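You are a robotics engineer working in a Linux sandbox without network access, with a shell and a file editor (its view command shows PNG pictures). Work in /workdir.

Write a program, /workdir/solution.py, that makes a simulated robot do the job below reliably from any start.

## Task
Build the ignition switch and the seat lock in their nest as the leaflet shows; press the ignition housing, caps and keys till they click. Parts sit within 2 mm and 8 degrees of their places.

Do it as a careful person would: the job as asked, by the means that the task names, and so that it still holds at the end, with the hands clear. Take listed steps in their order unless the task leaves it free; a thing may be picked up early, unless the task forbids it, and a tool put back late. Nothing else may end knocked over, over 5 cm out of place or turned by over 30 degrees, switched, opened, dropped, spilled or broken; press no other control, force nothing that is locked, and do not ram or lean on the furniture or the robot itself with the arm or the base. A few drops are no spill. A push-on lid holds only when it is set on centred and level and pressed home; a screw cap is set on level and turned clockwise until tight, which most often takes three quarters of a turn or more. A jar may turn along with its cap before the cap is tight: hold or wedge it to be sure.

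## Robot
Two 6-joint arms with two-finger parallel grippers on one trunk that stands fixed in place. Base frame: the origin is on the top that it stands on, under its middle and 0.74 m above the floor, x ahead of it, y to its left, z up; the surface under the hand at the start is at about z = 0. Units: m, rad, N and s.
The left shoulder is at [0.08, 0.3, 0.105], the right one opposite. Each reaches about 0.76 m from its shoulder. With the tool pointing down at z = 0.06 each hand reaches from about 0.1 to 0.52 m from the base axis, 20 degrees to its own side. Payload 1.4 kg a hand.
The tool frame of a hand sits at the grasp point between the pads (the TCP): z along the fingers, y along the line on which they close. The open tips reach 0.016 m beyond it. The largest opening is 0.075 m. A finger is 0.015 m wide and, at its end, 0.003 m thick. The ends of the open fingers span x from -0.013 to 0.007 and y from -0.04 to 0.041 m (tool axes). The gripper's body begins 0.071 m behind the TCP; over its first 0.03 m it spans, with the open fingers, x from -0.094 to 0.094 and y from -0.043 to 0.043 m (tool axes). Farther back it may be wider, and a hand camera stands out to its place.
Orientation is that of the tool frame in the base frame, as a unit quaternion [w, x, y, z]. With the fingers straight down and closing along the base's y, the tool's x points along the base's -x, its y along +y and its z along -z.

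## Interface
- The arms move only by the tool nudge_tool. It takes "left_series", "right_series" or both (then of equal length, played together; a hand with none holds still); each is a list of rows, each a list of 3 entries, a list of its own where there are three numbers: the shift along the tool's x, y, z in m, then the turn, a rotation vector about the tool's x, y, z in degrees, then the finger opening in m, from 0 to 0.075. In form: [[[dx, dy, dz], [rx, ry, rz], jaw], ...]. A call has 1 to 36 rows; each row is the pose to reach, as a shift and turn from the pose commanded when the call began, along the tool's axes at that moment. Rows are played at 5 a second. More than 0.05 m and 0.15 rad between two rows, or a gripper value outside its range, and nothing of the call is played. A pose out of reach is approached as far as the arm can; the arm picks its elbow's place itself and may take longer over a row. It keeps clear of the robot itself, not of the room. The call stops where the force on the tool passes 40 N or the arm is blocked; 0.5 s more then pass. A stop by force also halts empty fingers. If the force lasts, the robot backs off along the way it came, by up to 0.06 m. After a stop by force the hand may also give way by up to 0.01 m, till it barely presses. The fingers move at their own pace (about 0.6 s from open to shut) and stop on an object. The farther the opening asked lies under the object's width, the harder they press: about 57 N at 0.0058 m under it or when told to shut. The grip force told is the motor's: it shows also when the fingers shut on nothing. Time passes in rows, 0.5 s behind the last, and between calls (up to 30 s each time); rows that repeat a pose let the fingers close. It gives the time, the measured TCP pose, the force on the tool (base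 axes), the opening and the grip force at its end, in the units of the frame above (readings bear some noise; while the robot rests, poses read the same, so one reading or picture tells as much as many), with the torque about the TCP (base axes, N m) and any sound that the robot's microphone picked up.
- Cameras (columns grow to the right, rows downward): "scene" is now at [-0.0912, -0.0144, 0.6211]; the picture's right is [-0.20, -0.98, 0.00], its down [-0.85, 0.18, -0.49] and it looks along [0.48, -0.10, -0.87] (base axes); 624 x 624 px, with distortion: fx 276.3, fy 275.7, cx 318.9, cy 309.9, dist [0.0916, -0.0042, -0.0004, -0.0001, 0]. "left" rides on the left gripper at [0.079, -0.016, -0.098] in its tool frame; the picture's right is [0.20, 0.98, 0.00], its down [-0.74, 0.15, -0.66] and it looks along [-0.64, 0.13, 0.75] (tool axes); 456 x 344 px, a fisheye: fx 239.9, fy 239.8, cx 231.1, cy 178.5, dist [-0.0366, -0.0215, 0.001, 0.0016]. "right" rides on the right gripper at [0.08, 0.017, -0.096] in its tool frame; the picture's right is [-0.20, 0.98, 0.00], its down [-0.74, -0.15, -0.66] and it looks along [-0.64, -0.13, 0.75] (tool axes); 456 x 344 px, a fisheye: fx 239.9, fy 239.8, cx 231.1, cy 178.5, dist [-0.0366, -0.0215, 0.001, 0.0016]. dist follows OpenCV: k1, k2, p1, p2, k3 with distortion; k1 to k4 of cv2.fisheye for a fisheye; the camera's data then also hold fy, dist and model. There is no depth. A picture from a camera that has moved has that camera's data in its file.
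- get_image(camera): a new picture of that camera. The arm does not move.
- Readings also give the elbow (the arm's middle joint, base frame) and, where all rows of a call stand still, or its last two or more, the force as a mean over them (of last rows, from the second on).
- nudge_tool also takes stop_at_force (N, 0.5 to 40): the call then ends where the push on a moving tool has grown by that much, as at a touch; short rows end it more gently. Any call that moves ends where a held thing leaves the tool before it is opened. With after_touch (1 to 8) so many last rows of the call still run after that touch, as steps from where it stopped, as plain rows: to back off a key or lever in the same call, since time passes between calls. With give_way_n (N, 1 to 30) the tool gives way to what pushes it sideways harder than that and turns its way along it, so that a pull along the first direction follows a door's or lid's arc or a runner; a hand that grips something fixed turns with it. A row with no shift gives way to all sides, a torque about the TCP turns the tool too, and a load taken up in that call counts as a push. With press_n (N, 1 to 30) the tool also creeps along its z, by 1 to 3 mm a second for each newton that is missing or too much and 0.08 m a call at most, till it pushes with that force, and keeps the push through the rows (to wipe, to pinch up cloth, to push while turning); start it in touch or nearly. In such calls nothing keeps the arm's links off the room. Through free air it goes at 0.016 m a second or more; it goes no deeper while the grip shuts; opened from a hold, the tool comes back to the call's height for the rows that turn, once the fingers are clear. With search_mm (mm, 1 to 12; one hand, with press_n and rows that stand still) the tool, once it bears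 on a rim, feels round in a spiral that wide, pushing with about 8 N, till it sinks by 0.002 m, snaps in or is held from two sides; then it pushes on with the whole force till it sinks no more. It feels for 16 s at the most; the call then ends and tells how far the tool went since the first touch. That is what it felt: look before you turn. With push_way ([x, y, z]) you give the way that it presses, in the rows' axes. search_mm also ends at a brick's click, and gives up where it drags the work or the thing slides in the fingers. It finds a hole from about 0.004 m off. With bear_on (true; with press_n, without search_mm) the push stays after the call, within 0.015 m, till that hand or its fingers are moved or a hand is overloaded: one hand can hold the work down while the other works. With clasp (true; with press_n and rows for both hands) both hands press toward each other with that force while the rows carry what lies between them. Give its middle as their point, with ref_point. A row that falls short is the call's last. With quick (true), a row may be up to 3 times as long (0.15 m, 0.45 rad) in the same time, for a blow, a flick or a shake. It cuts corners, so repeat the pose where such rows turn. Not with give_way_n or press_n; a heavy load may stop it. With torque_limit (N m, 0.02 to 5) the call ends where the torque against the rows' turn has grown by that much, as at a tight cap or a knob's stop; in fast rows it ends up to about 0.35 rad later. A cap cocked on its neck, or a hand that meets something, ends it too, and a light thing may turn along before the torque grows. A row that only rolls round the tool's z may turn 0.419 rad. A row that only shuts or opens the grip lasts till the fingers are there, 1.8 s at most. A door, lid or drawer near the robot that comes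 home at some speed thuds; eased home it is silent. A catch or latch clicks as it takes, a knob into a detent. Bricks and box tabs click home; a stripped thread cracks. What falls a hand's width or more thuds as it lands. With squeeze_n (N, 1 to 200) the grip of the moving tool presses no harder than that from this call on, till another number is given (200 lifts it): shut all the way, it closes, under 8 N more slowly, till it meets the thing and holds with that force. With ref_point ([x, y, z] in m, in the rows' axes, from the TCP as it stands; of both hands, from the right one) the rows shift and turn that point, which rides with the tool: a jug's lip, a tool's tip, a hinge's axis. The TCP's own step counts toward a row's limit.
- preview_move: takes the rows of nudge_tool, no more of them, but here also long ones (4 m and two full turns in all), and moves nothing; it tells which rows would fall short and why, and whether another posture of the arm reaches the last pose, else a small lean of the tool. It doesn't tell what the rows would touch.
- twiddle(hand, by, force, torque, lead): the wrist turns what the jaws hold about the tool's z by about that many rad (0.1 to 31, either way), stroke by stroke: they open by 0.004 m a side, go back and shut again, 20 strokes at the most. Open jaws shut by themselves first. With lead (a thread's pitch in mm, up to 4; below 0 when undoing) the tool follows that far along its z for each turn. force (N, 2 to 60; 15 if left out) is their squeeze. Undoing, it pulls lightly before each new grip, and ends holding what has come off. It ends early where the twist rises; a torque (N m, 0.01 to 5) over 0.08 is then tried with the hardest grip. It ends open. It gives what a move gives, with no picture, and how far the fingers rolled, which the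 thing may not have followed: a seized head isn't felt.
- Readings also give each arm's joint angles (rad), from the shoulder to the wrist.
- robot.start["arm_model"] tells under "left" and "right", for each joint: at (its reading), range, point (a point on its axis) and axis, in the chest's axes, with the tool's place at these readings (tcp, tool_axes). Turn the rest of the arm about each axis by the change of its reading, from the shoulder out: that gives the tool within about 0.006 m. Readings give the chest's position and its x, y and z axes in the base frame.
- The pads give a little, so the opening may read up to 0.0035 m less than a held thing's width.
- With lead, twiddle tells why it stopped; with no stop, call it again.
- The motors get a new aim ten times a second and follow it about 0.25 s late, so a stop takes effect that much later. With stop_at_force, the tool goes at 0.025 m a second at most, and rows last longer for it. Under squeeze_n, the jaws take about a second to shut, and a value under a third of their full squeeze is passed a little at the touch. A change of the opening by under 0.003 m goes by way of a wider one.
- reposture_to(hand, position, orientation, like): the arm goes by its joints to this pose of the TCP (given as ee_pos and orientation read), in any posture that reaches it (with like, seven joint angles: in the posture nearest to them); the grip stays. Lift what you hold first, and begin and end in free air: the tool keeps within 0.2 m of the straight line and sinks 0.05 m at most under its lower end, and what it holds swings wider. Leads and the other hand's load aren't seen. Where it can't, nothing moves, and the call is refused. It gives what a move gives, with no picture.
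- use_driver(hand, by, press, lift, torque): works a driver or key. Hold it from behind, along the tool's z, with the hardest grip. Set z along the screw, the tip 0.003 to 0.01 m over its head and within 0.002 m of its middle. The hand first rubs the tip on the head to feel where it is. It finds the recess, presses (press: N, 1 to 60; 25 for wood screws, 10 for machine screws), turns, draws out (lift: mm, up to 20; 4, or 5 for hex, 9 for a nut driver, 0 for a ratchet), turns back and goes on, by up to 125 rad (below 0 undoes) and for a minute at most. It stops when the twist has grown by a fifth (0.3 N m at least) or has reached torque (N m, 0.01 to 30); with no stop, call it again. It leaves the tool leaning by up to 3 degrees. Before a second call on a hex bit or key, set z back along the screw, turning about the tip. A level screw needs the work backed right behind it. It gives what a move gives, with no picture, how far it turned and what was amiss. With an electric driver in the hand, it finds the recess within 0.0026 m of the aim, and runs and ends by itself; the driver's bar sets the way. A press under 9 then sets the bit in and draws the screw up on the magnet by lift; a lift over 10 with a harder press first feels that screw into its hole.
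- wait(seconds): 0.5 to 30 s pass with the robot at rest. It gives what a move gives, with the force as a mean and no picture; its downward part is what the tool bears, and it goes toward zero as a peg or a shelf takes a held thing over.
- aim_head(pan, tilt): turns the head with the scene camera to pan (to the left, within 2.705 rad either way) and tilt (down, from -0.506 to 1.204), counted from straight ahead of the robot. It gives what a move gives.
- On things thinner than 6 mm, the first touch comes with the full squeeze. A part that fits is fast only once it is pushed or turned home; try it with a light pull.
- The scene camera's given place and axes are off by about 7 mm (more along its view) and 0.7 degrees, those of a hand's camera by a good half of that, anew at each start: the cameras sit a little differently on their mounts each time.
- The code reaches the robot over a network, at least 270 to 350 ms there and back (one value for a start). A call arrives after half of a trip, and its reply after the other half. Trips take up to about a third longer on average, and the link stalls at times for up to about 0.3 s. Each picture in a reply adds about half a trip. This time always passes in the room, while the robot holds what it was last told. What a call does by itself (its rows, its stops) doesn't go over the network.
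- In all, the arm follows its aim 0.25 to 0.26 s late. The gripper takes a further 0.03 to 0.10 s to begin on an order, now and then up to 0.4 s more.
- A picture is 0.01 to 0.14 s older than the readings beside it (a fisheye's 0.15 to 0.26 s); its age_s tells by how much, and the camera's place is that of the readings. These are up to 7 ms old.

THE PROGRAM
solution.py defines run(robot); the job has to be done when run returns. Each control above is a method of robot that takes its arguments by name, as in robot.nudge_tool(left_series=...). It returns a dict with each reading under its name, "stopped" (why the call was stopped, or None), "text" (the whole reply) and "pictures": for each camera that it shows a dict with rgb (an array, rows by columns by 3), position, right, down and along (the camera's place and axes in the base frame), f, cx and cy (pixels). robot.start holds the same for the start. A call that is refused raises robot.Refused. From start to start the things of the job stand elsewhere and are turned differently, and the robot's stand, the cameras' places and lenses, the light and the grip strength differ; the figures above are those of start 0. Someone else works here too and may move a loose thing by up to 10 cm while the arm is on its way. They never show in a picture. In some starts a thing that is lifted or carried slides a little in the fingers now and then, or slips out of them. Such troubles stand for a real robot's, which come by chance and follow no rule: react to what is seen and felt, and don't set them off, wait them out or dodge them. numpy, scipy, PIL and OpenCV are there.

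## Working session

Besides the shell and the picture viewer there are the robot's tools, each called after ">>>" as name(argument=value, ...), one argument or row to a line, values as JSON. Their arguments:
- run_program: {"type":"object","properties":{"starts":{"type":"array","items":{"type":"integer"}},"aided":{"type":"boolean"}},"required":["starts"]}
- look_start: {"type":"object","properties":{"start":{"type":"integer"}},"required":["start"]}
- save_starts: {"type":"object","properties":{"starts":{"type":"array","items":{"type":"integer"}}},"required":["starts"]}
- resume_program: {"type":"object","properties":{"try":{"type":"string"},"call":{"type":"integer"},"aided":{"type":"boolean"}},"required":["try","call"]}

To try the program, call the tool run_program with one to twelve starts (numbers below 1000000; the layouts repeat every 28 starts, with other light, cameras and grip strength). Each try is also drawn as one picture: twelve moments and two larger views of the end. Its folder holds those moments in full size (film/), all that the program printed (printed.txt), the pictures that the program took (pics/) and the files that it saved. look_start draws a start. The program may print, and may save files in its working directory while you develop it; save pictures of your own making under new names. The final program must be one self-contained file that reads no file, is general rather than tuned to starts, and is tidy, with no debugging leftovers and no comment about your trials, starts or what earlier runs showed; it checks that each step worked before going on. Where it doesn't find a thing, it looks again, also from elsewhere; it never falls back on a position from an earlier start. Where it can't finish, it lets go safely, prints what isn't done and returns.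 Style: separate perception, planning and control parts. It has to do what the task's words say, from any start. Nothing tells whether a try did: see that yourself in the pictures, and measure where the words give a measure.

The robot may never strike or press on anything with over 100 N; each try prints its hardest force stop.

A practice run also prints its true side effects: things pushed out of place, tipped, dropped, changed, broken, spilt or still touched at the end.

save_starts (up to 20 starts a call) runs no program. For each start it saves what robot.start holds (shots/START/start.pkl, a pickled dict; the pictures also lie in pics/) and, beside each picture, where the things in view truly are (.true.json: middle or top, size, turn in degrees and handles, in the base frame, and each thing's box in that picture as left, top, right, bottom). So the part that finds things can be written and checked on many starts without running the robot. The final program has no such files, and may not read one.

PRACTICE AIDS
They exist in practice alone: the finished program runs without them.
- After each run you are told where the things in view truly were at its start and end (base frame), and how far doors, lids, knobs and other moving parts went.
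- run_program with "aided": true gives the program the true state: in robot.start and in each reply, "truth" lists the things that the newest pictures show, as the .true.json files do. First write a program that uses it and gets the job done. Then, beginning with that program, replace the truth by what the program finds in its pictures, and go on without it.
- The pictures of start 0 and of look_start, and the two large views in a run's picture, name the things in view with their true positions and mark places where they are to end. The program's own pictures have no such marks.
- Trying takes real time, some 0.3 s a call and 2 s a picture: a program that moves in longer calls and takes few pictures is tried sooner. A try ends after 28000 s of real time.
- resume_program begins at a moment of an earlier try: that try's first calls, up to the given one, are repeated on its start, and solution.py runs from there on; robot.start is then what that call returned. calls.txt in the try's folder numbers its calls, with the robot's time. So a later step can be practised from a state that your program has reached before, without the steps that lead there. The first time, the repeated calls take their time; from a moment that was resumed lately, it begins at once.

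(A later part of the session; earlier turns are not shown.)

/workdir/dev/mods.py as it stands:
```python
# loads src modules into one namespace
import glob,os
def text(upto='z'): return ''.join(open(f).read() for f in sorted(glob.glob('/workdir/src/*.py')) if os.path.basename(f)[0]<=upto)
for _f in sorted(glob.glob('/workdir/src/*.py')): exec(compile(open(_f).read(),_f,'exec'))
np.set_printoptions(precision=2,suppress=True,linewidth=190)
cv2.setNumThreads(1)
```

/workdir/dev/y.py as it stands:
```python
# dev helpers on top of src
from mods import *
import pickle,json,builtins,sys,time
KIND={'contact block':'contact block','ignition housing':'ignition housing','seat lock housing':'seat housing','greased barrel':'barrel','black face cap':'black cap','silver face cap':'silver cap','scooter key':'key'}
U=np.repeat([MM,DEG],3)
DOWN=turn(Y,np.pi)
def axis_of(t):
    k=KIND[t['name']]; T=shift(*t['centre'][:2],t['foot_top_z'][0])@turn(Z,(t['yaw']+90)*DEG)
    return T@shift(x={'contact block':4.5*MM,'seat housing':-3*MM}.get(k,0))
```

```bash
cd /workdir; ps aux | grep -v grep | grep python | head; ls; wc -l src/*.py; ls -t dev | head -30; cat solution.py | head -30
```

```text
agent     8299  0.0  0.0   7696  3232 ?        S    04:33   0:00 timeout 560 python r3.py 0
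agent     8301  0.0  0.0   7696  3240 ?        S    04:33   0:00 timeout 560 python r3.py 1
dev
pics
runs
shots
solution.py
src
start0
   130 src/a_geometry.py
   164 src/b_shapes.py
   100 src/c_models.py
   259 src/d_vision.py
   266 src/e_kinematics.py
   120 src/f_survey.py
   674 src/g_bench.py
   420 src/h_planning.py
   185 src/i_control.py
   364 src/j_job.py
  2682 total
r4.py
snaps.py
w.py
r3.py
l4.py
l3.py
d1.py
ed.py
src_ctx6
d5.py
d4.py
d3.py
__pycache__
pr4.py
d2.py
stub_drop.py
mk.py
l2.py
p2.py
l1.py
q7.py
k8.py
r1.py
k16.py
pr3.py
k15.py
k14.py
k13.py
k12.py
k10.py
import sys; sys.path.insert(0,'/workdir/dev')
from pr4 import run
```

```bash
cd /workdir; cat dev/w.py; cat dev/mk.py; cat dev/r4.py
```

```text
# dev wrapper: logs, perception snapshots and checkpoints round the real program
from y import *
import mods,rec,traceback,os,copy as _copy
from rec import Rec
_dbg=None
def log(*a):
    global _dbg
    if _dbg is None: _dbg=open('dbg.txt','w') if '/runs/' in os.getcwd() else sys.stdout
    builtins.print(*a,file=_dbg,flush=True)
rec.print=log
class Abort(BaseException): pass
def both(*a):
    log('!!',*a,'[%d %.0fs]'%(G.robot.n,clock())); G.troubles+=1
    if G.troubles>=G.most or clock()>G.limit: check(G.B,'abort'); raise Abort()
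mods.print=both
G=type('G',(),dict(robot=None,nest=None,B=None,snap=None,troubles=0,most=9,limit=500,allow=520))
def clock(): return G.B.rig.reply.get('clock',0)
def vs(kind,pose,anykind=False):
    "estimate against the truth: middle xyz mm, yaw, true tilt"
    T=[t for t in (G.robot.truth or []) if t['name'] in KIND and (anykind or KIND[t['name']]==kind)]
    if not T or G.nest is None: return ''
    c=apply(pose,SHAPES[kind].middle); t=min(T,key=lambda t:np.linalg.norm(apply(G.nest,np.array(t['centre']))-c)); e=(c-apply(G.nest,np.array(t['centre'])))/MM
    y=wrap(heading(pose[:,0])/DEG-t['yaw']-90,360/SYMMETRY[kind])
    return '{%serr %s yaw %.0f tilt %.0f/%s}'%('' if KIND[t['name']]==kind else 'IS '+KIND[t['name']]+' ',e.round(1),y,tilt_of(pose)/DEG,t['tilt'])
def meta(v): return dict(n=v.n,stance=v.stance,opening=v.opening,robot=v.robot)
def snap(name,bench,view,args):
    args=[a._replace(arm=None) if isinstance(a,Load) else a for a in args]
    if G.snap: G.snap.write(pickle.dumps((name,bench,meta(view),args,G.robot.truth,G.nest))); G.snap.flush()
def wrapm(cls,name,after=None,before=None):
    f=getattr(cls,name)
    def g(s,*a,**k):
        try: before and before(s,*a,**k)
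        except Exception as e: log('HOOK',name,repr(e))
        r=f(s,*a,**k)
        try: after and after(r,s,*a,**k)
        except Exception as e: log('HOOK',name,repr(e))
        return r
    setattr(cls,name,g)
def _n(r,s,*a): r.n=G.robot.n
wrapm(Rig,'hand_view',_n)
for nm in ('examine','pinpoint','in_hand','in_nest','look_round','as_taken'): wrapm(Bench,nm,before=lambda s,v,*a,nm=nm:snap(nm,s,v,a))
_fp=mods.fit_pose
def fp(*a,**k): G.fit=_fp(*a,**k); G.likes=(getattr(G,'likes',[])+[round(float(G.fit.likeness),2)])[-6:]; return G.fit
mods.fit_pose=fp
_cl=mods.classify
def cl(*a): G.m=_cl(*a); return G.m
mods.classify=cl
top=lambda m:' '.join('%s %.2f'%(k[:6],v.score) for k,v in sorted(m.items(),key=lambda kv:-kv[1].score)[:3])
wrapm(Bench,'examine',lambda r,s,v,sp:log('  examine #%d'%v.n,(sp/MM).round(),'d %.0f'%(np.linalg.norm(v.eye[:2]-sp)/MM),top(G.m),vs(r.kind,r.pose,True) if r else 'BLANK'))
wrapm(Bench,'pinpoint',lambda r,s,v,p:log('  pinpoint #%d'%v.n,r,G.likes[-1],vs(p.kind,p.pose)))
def true_held(k,v,pose):
    T=[t for t in (G.robot.truth or []) if t['name'] in KIND and KIND[t['name']]==k]
    if not T or G.nest is None: return ''
    c=min((apply(G.nest,np.array(t['centre'])) for t in T),key=lambda c:np.linalg.norm(c-pose[:3,3])); return (apply(inverse(v.tool),c)/MM).round(1)
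def _ih(r,s,v,l):
    h,k=l.held,l.kind; z=shift(z=HOLDS[k][0].zs[0]*MM)
    log('  in hand #%d'%v.n,G.likes[-1],'SLID open %.1f'%(r.opening/MM) if r.taken is not l.taken else '',(adjoint(frame(h[:3,:3]))@untwist(inverse(h@z)@r.held@z)/U).round(1),vs(k,v.tool@r.held),'T',true_held(k,v,v.tool@r.held))
wrapm(Bench,'in_hand',_ih)
wrapm(Bench,'in_nest',lambda r,s,v,k,p:log('  in nest #%d'%v.n,'%.2f vis %.2f'%(r.likeness,r.visible),(untwist(inverse(G.step.home)@r.pose)/U).round(1),vs(k,r.pose)))
wrapm(Bench,'sight_fixture',lambda r,s,v,n,*a:log('  sight',n,r,G.likes[-1],(untwist(inverse(s.fixtures[n].pose)@G.fit.pose)/U).round(1)))
wrapm(Bench,'survey',lambda r,s,v:log('survey',list(s.fixtures),len(s.cartons),(np.array(s.spots)/MM).round().astype(int).tolist()))
def _la(s,sp):
    log(' look at',(sp/MM).round(),'%.0fs'%clock())
    if clock()>G.limit: check(s,'abort'); raise Abort()
wrapm(Builder,'look_at',before=_la)
wrapm(Builder,'approach',lambda r,s,st:log(' grip',r[1].arm.hand,'cost %.1f lean %.0f'%(r[1].cost,lean_of(r[0].pose@r[1].grips.poses[r[1].index])/DEG),'> %.0f'%(lean_of(r[1].place.pose@r[1].grips.poses[r[1].index])/DEG),'' if r[1].place.in_nest else 'STOPOVER','%.0fs'%clock()))
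def where(s,p): return (untwist(inverse(p.pose)@s.load.arm.pose@s.load.held)/U).round(1) if s.load else None
wrapm(Builder,'align',lambda r,s,st:log(' aligned',where(s,r),'%.0fs'%clock()))
_rs=mods.refine_starts
def rs(views,kind,starts,bodies):
    t0=time.process_time(); r=_rs(views,kind,starts,bodies); log('   candidate %.1f like %.2f room %d'%(r[0].score,r[1],has_room(SHAPES[kind],r[0].pose,bodies)),(apply(r[0].pose,SHAPES[kind].middle)/MM).round(),vs(kind,r[0].pose),'%.0fs'%(time.process_time()-t0)); return r
mods.refine_starts=rs
def _loc(s,views,*a):
    log('  locate',(a[1]/MM).round(),[v.n for v in views])
    if G.snap: G.snap.write(pickle.dumps(('locate',s,meta(views[0]),[[meta(v) for v in views],*a],G.robot.truth,G.nest))); G.snap.flush()
wrapm(Bench,'locate',before=_loc)
wrapm(Bench,'as_taken',lambda r,s,v,l:log('  taken #%d open %.1f'%(v.n,l.opening/MM),G.likes[-1],(untwist(inverse(l.held)@r.held)/U).round(1),vs(l.kind,v.tool@r.held)))
wrapm(Builder,'lower',lambda r,s,p:log('  lowered',r,where(s,p)))
wrapm(Builder,'insert',lambda r,s,st,p:log(' inserted',r,where(s,p),'%.0fs'%clock()))
def check(s,tag):
    r=s.rig.robot; s.rig.robot=None; reply=s.rig.reply; s.rig.reply={k:v for k,v in reply.items() if k!='pictures'}
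    pickle.dump((s,G.nest,r.n),open('c%d.pkl'%r.n,'wb')); s.rig.robot=r; s.rig.reply=reply; log('==',tag,'call',r.n,'%.0fs'%clock())
def _b(s,st): G.step=st; check(s,st.name); G.troubles=0; G.limit=clock()+G.allow
wrapm(Builder,'build',before=_b)
def _init(r,s,robot): G.B=s
wrapm(Builder,'__init__',_init)
def begin(robot):
    G.robot=Rec(robot); G.snap=open('snap.pk','wb'); return G.robot
def run(robot):
    robot=begin(robot); T=robot.truth
    if T:
        key=max([t['centre'] for t in T if t['name']=='scooter key'],key=lambda c:c[1]); G.nest=inverse(shift(key[0]-.035,key[1]+.229,0))
    try: mods.run(robot)
    except Abort: builtins.print('ABORTED')
    except Exception as e: log(traceback.format_exc()); builtins.print('CRASH',repr(e)[:100])
    log('END %.0fs'%clock())
def restore(robot,f):
    B,G.nest,n=pickle.load(open(f,'rb')); robot=begin(robot); B.rig.robot=robot; robot.n=n; G.B=B; return B

# ---- drop experiments: the jaws are opened by the test rig at some moment of a carry, to try the recovery
G.chance=0; G.fuse=None; G.rng=np.random.default_rng(0); G.drops={}; G.only=None; G.span=(2,50)
def _fuse(r,s,v,l):
    G.fuse=None
    if G.rng.uniform()<G.chance*.3**G.drops.get(G.step.name,0) and (not G.only or G.step.kind in G.only): G.fuse=int(G.rng.integers(*G.span))
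wrapm(Bench,'as_taken',_fuse)
_call=Rig.call
def call(s,name,**k):
    L=G.B.load if G.B else None
    if name!='nudge_tool' or not L or G.fuse is None or 'press_n' in k: return _call(s,name,**k)
    key=L.arm.hand+'_series'; rows=k[key]
    if G.fuse>=len(rows): G.fuse-=len(rows); return _call(s,name,**k)
    rows=[[a,b,j if i<G.fuse else L.width+.005] for i,(a,b,j) in enumerate((rows+rows[-1:]*3)[:min(G.fuse+3,36)])]; G.fuse=None
    _call(s,name,**{key:rows}); L.arm.relax(); L.arm.rise(.02); L.arm.set_jaw(0); G.drops[G.step.name]=G.drops.get(G.step.name,0)+1
    s.picture('scene') if G.nest is not None else 0
    log('DROP',L.kind,(L.arm.pose[:3,3]/MM).round(),'lies',[((apply(G.nest,np.array(t['centre']))/MM).round().tolist(),t['tilt']) for t in G.robot.truth or [] if KIND.get(t['name'])==L.kind])
    raise Trouble('dropped on purpose')
Rig.call=call
# mk.py final|dev : writes solution.py
import sys,glob
if sys.argv[1]=='final': t=''.join(open(f).read() for f in sorted(glob.glob('/workdir/src/*.py')))
else: t="import sys; sys.path.insert(0,'/workdir/dev')\nfrom w import run\n"
open('/workdir/solution.py','w').write(t)
import pickle,numpy as np
from collections import defaultdict
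D=sum((pickle.load(open(f'/tmp/r3_{k}.pkl','rb')) for k in (0,1)),[]); print(len(D))
def att(t): return 'up' if t<25 else 'ly' if t<155 else 'inv'
S=defaultdict(list)
for run,n,tk,tt,R in D:
    best={}
    for kd,t,l,p,g,vis in R:
        if vis>.4: k=(kd,att(t)); best[k]=max(best.get(k,-1),.4*l+.2*p+.4*g)
    S[(tk,att(tt))].append(best)
for k,L in sorted(S.items(),key=str):
    own=np.array([b.get(k,0) for b in L]); keys={x for b in L for x in b}-{k}
    riv=sorted(((np.percentile([b.get(x,0)-b.get(k,0) for b in L],90),np.max([b.get(x,0) for b in L]),x) for x in keys),reverse=True)[:4]
    print(k,len(L),np.percentile(own,[0,10,50,90]).round(2),' '.join('%s-%s %.2f(%.2f)'%(x[0][:6],x[1],d,m) for d,m,x in riv))
```

```bash
cd /workdir; pkill -f r3.py; python dev/mk.py dev; cat src/j_job.py
```

```text
# ======================================================================== control: the job

class Lost(Trouble):
    """A part is nowhere to be seen."""


class Builder:
    """Finds the parts and builds them in, one step after the other."""

    ATTEMPTS = 16
    HEAD_AIMS = [(0, 1.05), (0.4, 1.0), (-0.4, 1.0), (0, 0.8)]

    def __init__(self, robot):
        self.rig = Rig(robot)
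        self.bench = None
        self.load = None
        self.tries_left = 0     # how often the load may still be offered to the nest before it is taken anew
        self.shunned = []       # tool poses that have been of no use in this step
        self.last_place = np.zeros(2)

    def planner(self, but=None):
        return Planner(self.bench, self.rig.arms, self.shunned, but, caution=0.3 if self.load else 1.0)

    # ---- moving about

    def travel(self, arm, pose, opening=None):
        path = self.planner().path(arm, pose, arm.opening if opening is None else opening, self.load)
        self.shunned.append(pose)
        if path is None:
            raise Trouble(f"the {arm.hand} arm has no clear way")
        arm.follow(path, opening)
        self.shunned.pop()

    def move(self, arm, pose, opening=None):
        """Only one arm is out at a time."""
        for other in self.rig.arms:
            if other is not arm and not other.resting:
                self.park(other)
        self.travel(arm, pose, opening)
        self.last_place = pose[:2, 3]

    def park(self, arm):
        pose = self.planner().rest_pose(arm)
        if pose is None:
            raise Trouble(f"the {arm.hand} arm has no place to rest")
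        self.travel(arm, pose)
        arm.rest = arm.stance.joints

    def park_both(self):
        for arm in self.rig.arms:
            if not arm.resting:
                self.park(arm)

    # ---- finding things

    def scene_pictures(self):
        yield self.rig.robot.start["pictures"]["scene"]
        for pan, tilt in self.HEAD_AIMS:
            self.rig.call("aim_head", pan=pan, tilt=tilt)
            yield self.rig.picture("scene")

    def prepare(self):
        """Finds the nest, surveys the bench, and calibrates both arms on the nest."""
        for picture in self.scene_pictures():
            nest = Bench.find_nest(self.rig.scene_view(picture))
            if nest is not None:
                break
        else:
            raise Trouble("the nest is not to be seen")
        self.rig.calibration.stand = inverse(nest)
        self.bench = Bench(self.rig.calibration)
        self.bench.survey(self.rig.scene_view(picture))
        for arm in self.rig.arms:
            insist(partial(self.park, arm))
        self.bench.survey(self.rig.scene_view(self.rig.picture("scene")))
        for arm in self.rig.arms:
            if not insist(partial(self.calibrate, arm)):
                raise Trouble(f"the {arm.hand} arm could not be calibrated")

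    def calibrate(self, arm):
        sightings = 0
        for _ in range(2):
            for pose in self.planner().calibration_poses(arm):
                self.move(arm, pose, WIDE_OPEN)
                view = self.rig.hand_view(arm)
                self.bench.sight_fingers(view)
                sightings += self.bench.sight_fixture(view, "nest")
            if sightings >= 4:
                return
        raise Trouble(f"the {arm.hand} camera does not make out the nest")

    def show(self, spot):
        """Shows a spot to a hand camera, each time from elsewhere."""
        arm, pose = self.planner().viewpoint(spot)
        if arm is None:
            self.bench.dismiss(spot)
            return
        self.move(arm, pose, WIDE_OPEN)
        self.shunned.append(pose)
        view = self.rig.hand_view(arm)
        if any(spot is other for other in self.bench.spots):
            self.bench.examine(view, spot)
        self.bench.look_round(view, spot)

    def look_at(self, spot):
        if not insist(partial(self.show, spot)):
            self.bench.dismiss(spot)

    def look_from_all_sides(self, step, spot):
        """Looks for a part that may lie among other things round a spot."""
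        arm, poses = self.planner().poses_round(spot)
        landmark, views = self.bench.landmark_near(spot, 0.1), []
        for pose in poses:
            if insist(partial(self.move, arm, pose, WIDE_OPEN), tries=1):
                views.append(self.rig.hand_view(arm))
                if landmark:
                    self.bench.sight_fixture(views[-1], landmark)
        if len(views) > 1:
            self.bench.locate(views, step.kind, spot, ways_in(step))

    def look_at_suspects(self, step):
        while (spot := self.bench.next_suspect()) is not None:
            self.look_from_all_sides(step, spot)
            yield

    def search(self, step):
        """Looks ever more widely, pausing after each look."""
        yield
        yield from self.look_at_suspects(step)
        hint = self.bench.last_seen
        self.look_at(hint)
        yield
        for level in (1, 2, 2):
            insist(self.park_both)
            self.bench.start_afresh()
            if level > 1:
                self.bench.dropped.add(step.kind)
            self.bench.survey(self.rig.scene_view(self.rig.picture("scene")))
            yield
            if level > 1:
                self.bench.suspect_everything(hint)
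            yield from self.look_at_suspects(step)
            while (spot := self.bench.unswept_spot(hint, level)) is not None:
                self.look_at(spot)
                yield

    def find(self, step):
        """The known parts for a step, once all odd spots are examined."""
        for _ in self.search(step):
            while (spot := self.bench.next_spot(self.last_place)) is not None:
                self.look_at(spot)
            parts = self.bench.parts_of(step.kind)
            if parts:
                return [part for part in parts if part.fixture == "nest"] or parts
        raise Lost(f"no {step.kind} is to be seen")

    # ---- handling a part

    def approach(self, step):
        """Brings a hand over a part that it has just seen there; the part and the move."""
        seen = None
        for _ in range(6):
            move, part = min(((Route(self.planner(but=part), step).pick(part), part) for part in self.find(step)),
                             key=lambda pair: pair[0].cost)
            if move.arm is None:
                self.bench.forget(part)
                raise Trouble(f"no grip on the {step.kind} can be reached")
            hover = shift(z=HOVER) @ part.pose @ move.grips.poses[move.index]
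            if part is seen and move.arm.miss(hover, np.zeros(3)) < 12 * MM:
                return part, move
            self.move(move.arm, hover, move.grips.width + SLACK + 6 * MM)
            seen = self.bench.review(self.rig.hand_view(move.arm), part)
        raise Trouble(f"the {step.kind} keeps changing its place")

    def pick(self, step):
        part, (_, arm, grips, index, _) = self.approach(step)
        grip, tips = grips.poses[index], np.array([0, 0, 16 * MM])
        arm.set_jaw(grips.width + SLACK)
        top = apply(part.pose, part.body.shape.corners)[:, 2].max()
        above = shift(z=max(top - apply(part.pose @ grip, tips)[2], 0) + 7 * MM)
        for _ in range(3):
            arm.settle(above @ part.pose @ grip, tips, 1.2 * MM, 2)
            if not self.bench.pinpoint(self.rig.hand_view(arm), part):
                raise Trouble(f"the {step.kind} is no longer there")
            if arm.miss(above @ part.pose @ grip, tips) < 2.5 * MM:
                break
        aim = part.pose @ grip
        self.shunned.append(aim)
        arm.line(aim, 8 * MM)
        if arm.pose[2, 3] > aim[2, 3] + 4 * MM:
            raise Trouble(f"the fingers met something on their way to the {step.kind}")
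        tips_on_part = apply(grip, tips)
        astray = apply(inverse(arm.pose) @ part.pose, tips_on_part) - tips
        held = shift(*astray * (1, 0, 1)) @ inverse(grip)
        arm.set_jaw(0)
        if abs(arm.opening + MM - grips.width) > 3.2 * MM:
            self.bench.forget(part)
            arm.set_jaw(max(arm.opening, grips.width) + SLACK)
            raise Trouble(f"the grip on the {step.kind} has the wrong width")
        self.shunned.pop()
        self.bench.parts.remove(part)
        self.load = self.bench.as_taken(self.rig.hand_view(arm), Load(arm, step.kind, grips.width, arm.opening, held, held))
        self.tries_left = 2
        arm.rise(HOVER - 5 * MM)
        if arm.opening < self.load.opening - MM:
            self.watch_load()

    def has_load(self):
        """Whether the part is still in the hand; if it has fallen, that is noted."""
        if self.load and self.load.arm.opening < 2.5 * MM:
            self.bench.expect(self.load.kind, self.load.arm.pose[:2, 3])
            self.load = None
        return self.load is not None

    def watch_load(self, over_nest=False):
        """Sees how the part sits in the hand."""
        if not self.has_load():
            raise Trouble("the part has slipped out")
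        view = self.rig.hand_view(self.load.arm)
        if over_nest:
            self.bench.sight_fixture(view, "nest", [Body(SHAPES[self.load.kind], view.tool @ self.load.held)])
        self.load = self.bench.in_hand(view, self.load)

    def tool_at(self, place, height):
        """The tool's pose that has the part at this height over a place."""
        return shift(z=height) @ place.pose @ inverse(self.load.held)

    def gap(self, place):
        return (self.load.arm.pose @ self.load.held)[2, 3] - place.pose[2, 3]

    def align(self, step):
        """Brings the part to just above a place, until a look shows that it is there."""
        arm, place = self.load.arm, None
        for looks in range(6):
            if place is None or arm.miss(self.tool_at(place, place.depth + 8 * MM), self.load.held[:3, 3]) > 6 * MM:
                place = Route(self.planner(), step).put(self.load, self.tries_left > 0)
                if place is None:
                    raise Trouble(f"the {step.kind} cannot be put down as it is held")
                self.move(arm, self.tool_at(place, place.depth + 14 * MM))
            else:
                arm.settle(self.tool_at(place, place.depth + 2.5 * MM), self.load.held[:3, 3], 0.6 * MM, 3)
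            self.watch_load(place.in_nest)
            if arm.miss(self.tool_at(place, place.depth + 2.5 * MM), self.load.held[:3, 3]) < (1 + 0.25 * looks) * MM:
                break
        return place

    def lower(self, place):
        """Lowers the part as far as it goes freely; whether it got there."""
        for height in sorted({max(place.depth - 7.5 * MM, -MM), -MM}, reverse=True):
            self.load.arm.line(self.tool_at(place, height), 5 * MM)
            if self.gap(place) > height + 3.5 * MM:
                return False
        return True

    def insert(self, step, place):
        """Puts the part in, feeling for the way where it has to; whether it went home."""
        arm, clicks = self.load.arm, self.rig.clicks
        if not step.clicks and self.lower(place):
            return True
        arm.press(12, 2, search_mm=4)
        if step.clicks and self.rig.clicks == clicks and self.has_load() and self.gap(place) < place.depth - 2.5 * MM:
            arm.press(18, 8)
        arm.relax()
        if step.clicks:
            return self.rig.clicks > clicks
        return self.has_load() and self.gap(place) < 3 * MM

    def release(self):
        """Lets the part go and leaves it; where it was let go."""
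        load, arm, self.load = self.load, self.load.arm, None
        pose = arm.pose @ load.held
        arm.set_jaw(load.width + SLACK)
        arm.rise(HOVER)
        return pose

    def put(self, step):
        """Takes the part home, or to a stopover; whether it is home."""
        arm, place = self.load.arm, self.align(step)
        if not place.in_nest:
            self.lower(place)
            self.bench.expect(step.kind, apply(self.release(), SHAPES[step.kind].middle)[:2])
            return False
        if not self.insert(step, place):
            self.tries_left -= 1
            raise Trouble(f"the {step.name} does not go home")
        self.release()
        if step.clicks:
            return True
        fit = self.bench.in_nest(self.rig.hand_view(arm), step.kind, frame(place.pose[:3, :3], step.home[:3, 3]))
        if fit.likeness < 0.35:
            self.bench.expect(step.kind, step.home[:2, 3])
            return False
        self.bench.add_part(step.kind, fit.pose, "nest")
        return self.take_stock(step)

    def take_stock(self, step):
        """Whether a part is seen to sit in its home; it is then no longer loose."""
        for part in self.bench.parts:
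            if part.fixture == "nest" and is_home(step, part.pose):
                self.bench.parts.remove(part)
                return True
        return False

    # ---- the steps

    def attempt(self, step):
        """Takes the part one stage further; whether it is home."""
        if not self.has_load():
            self.find(step)
            if self.take_stock(step):
                return True
            self.pick(step)
        return self.put(step)

    def back_off(self):
        self.has_load()
        for arm in self.rig.arms:
            if arm.pose[2, 3] < 0.1:
                insist(partial(arm.rise, HOVER))

    def build(self, step):
        self.shunned.clear()
        for _ in range(self.ATTEMPTS):
            try:
                if self.attempt(step):
                    self.bench.add_built(step.kind, step.home)
                    return
            except Lost:
                raise
            except Trouble as trouble:
                print(f"{step.name}: {trouble}; trying again")
                self.back_off()
        raise Trouble(f"the {step.name} could not be built in")

    def withdraw(self, step):
        """Sets down what is still held, and takes the hands clear."""
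        self.tries_left = 0
        insist(lambda: self.has_load() and self.put(step))
        if self.bench:
            insist(self.park_both)


def insist(action, tries=3):
    """Tries an action a few times; whether it went through."""
    for _ in range(tries):
        try:
            action()
            return True
        except Trouble as trouble:
            print(f"{trouble}; trying again")
    return False


def run(robot):
    builder, done = Builder(robot), 0
    try:
        builder.prepare()
        for done, step in enumerate(STEPS):
            builder.build(step)
    except Trouble as trouble:
        print(f"Stopped: {trouble}.  Not done: {', '.join(step.name for step in STEPS[done:])}.")
    builder.withdraw(STEPS[done])
```

>>> run_program(
  starts=[1010,19],
  aided=true,
)

```text
start 1010: the program ran to its end; ended at 744 s after 252 calls; force stops 0; side effects: none; picture: runs/021_start1010/film.png
truly, at the start (base frame, m): contact block middle [0.128, -0.039, 0.01], turned 64.0 degrees; seat lock housing middle [0.37, -0.18, 0.015], turned -51.0 degrees; greased barrel middle [0.014, 0.177, 0.017], turned -120.0 degrees; greased barrel middle [0.389, 0.05, 0.017], turned 139.0 degrees; ignition housing middle [0.165, 0.129, 0.015], turned 80.0 degrees; black face cap middle [0.278, -0.111, 0.008], turned -128.0 degrees; silver face cap middle [0.271, 0.152, 0.008], turned 87.0 degrees; scooter key middle [0.283, -0.231, 0.031], turned -90.0 degrees; scooter key middle [0.283, -0.273, 0.031], turned -90.0 degrees; stock carton middle [0.6, 0.48, 0.045], turned -84.0 degrees; stock carton middle [0.61, -0.47, 0.045], turned -94.0 degrees; leaflet middle [0.549, 0.045, 0.133], turned -85.0 degrees
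truly, at the end (base frame, m): contact block middle [0.244, 0.03, 0.016], turned -91.0 degrees; seat lock housing middle [0.251, -0.044, 0.021], turned -89.0 degrees; greased barrel middle [0.014, 0.177, 0.017], turned -120.0 degrees; greased barrel middle [0.248, 0.03, 0.04], turned 82.0 degrees; ignition housing middle [0.248, 0.03, 0.035], turned 91.0 degrees; black face cap middle [0.278, -0.111, 0.008], turned -128.0 degrees; silver face cap middle [0.271, 0.152, 0.008], turned 87.0 degrees; scooter key middle [0.283, -0.231, 0.031], turned -90.0 degrees; scooter key middle [0.283, -0.273, 0.031], turned -90.0 degrees; stock carton middle [0.61, -0.47, 0.045], turned -94.0 degrees
ABORTED

start 19: the program ran to its end; ended at 316 s after 137 calls; force stops 0; side effects: none; picture: runs/021_start19/film.png
truly, at the start (base frame, m): contact block middle [0.213, 0.036, 0.01], turned 105.0 degrees; seat lock housing middle [0.409, 0.089, 0.015], turned -110.0 degrees; greased barrel middle [0.317, 0.475, 0.017], turned 171.0 degrees; ignition housing middle [0.206, 0.201, 0.015], turned 102.0 degrees; black face cap middle [0.15, 0.176, 0.008], turned -34.0 degrees; silver face cap middle [0.165, -0.179, 0.008], turned -94.0 degrees; scooter key middle [0.333, -0.081, 0.031], turned -90.0 degrees; scooter key middle [0.333, -0.123, 0.031], turned -90.0 degrees; leaflet middle [0.569, 0.169, 0.133], turned -90.0 degrees; stock carton middle [0.66, -0.32, 0.045], turned -94.0 degrees; stock carton middle [0.65, 0.63, 0.045], turned -84.0 degrees
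truly, at the end (base frame, m): contact block middle [0.293, 0.18, 0.016], turned -90.0 degrees; seat lock housing middle [0.301, 0.106, 0.021], turned -90.0 degrees; greased barrel middle [0.298, 0.18, 0.04], turned 89.0 degrees; greased barrel middle [0.124, 0.346, 0.017], turned 3.0 degrees; ignition housing middle [0.298, 0.18, 0.035], turned 90.0 degrees; black face cap middle [0.15, 0.176, 0.008], turned -34.0 degrees; silver face cap middle [0.165, -0.179, 0.008], turned -94.0 degrees; scooter key middle [0.333, -0.081, 0.031], turned -90.0 degrees; scooter key middle [0.333, -0.123, 0.031], turned -90.0 degrees; stock carton middle [0.66, -0.32, 0.045], turned -94.0 degrees
ABORTED
```

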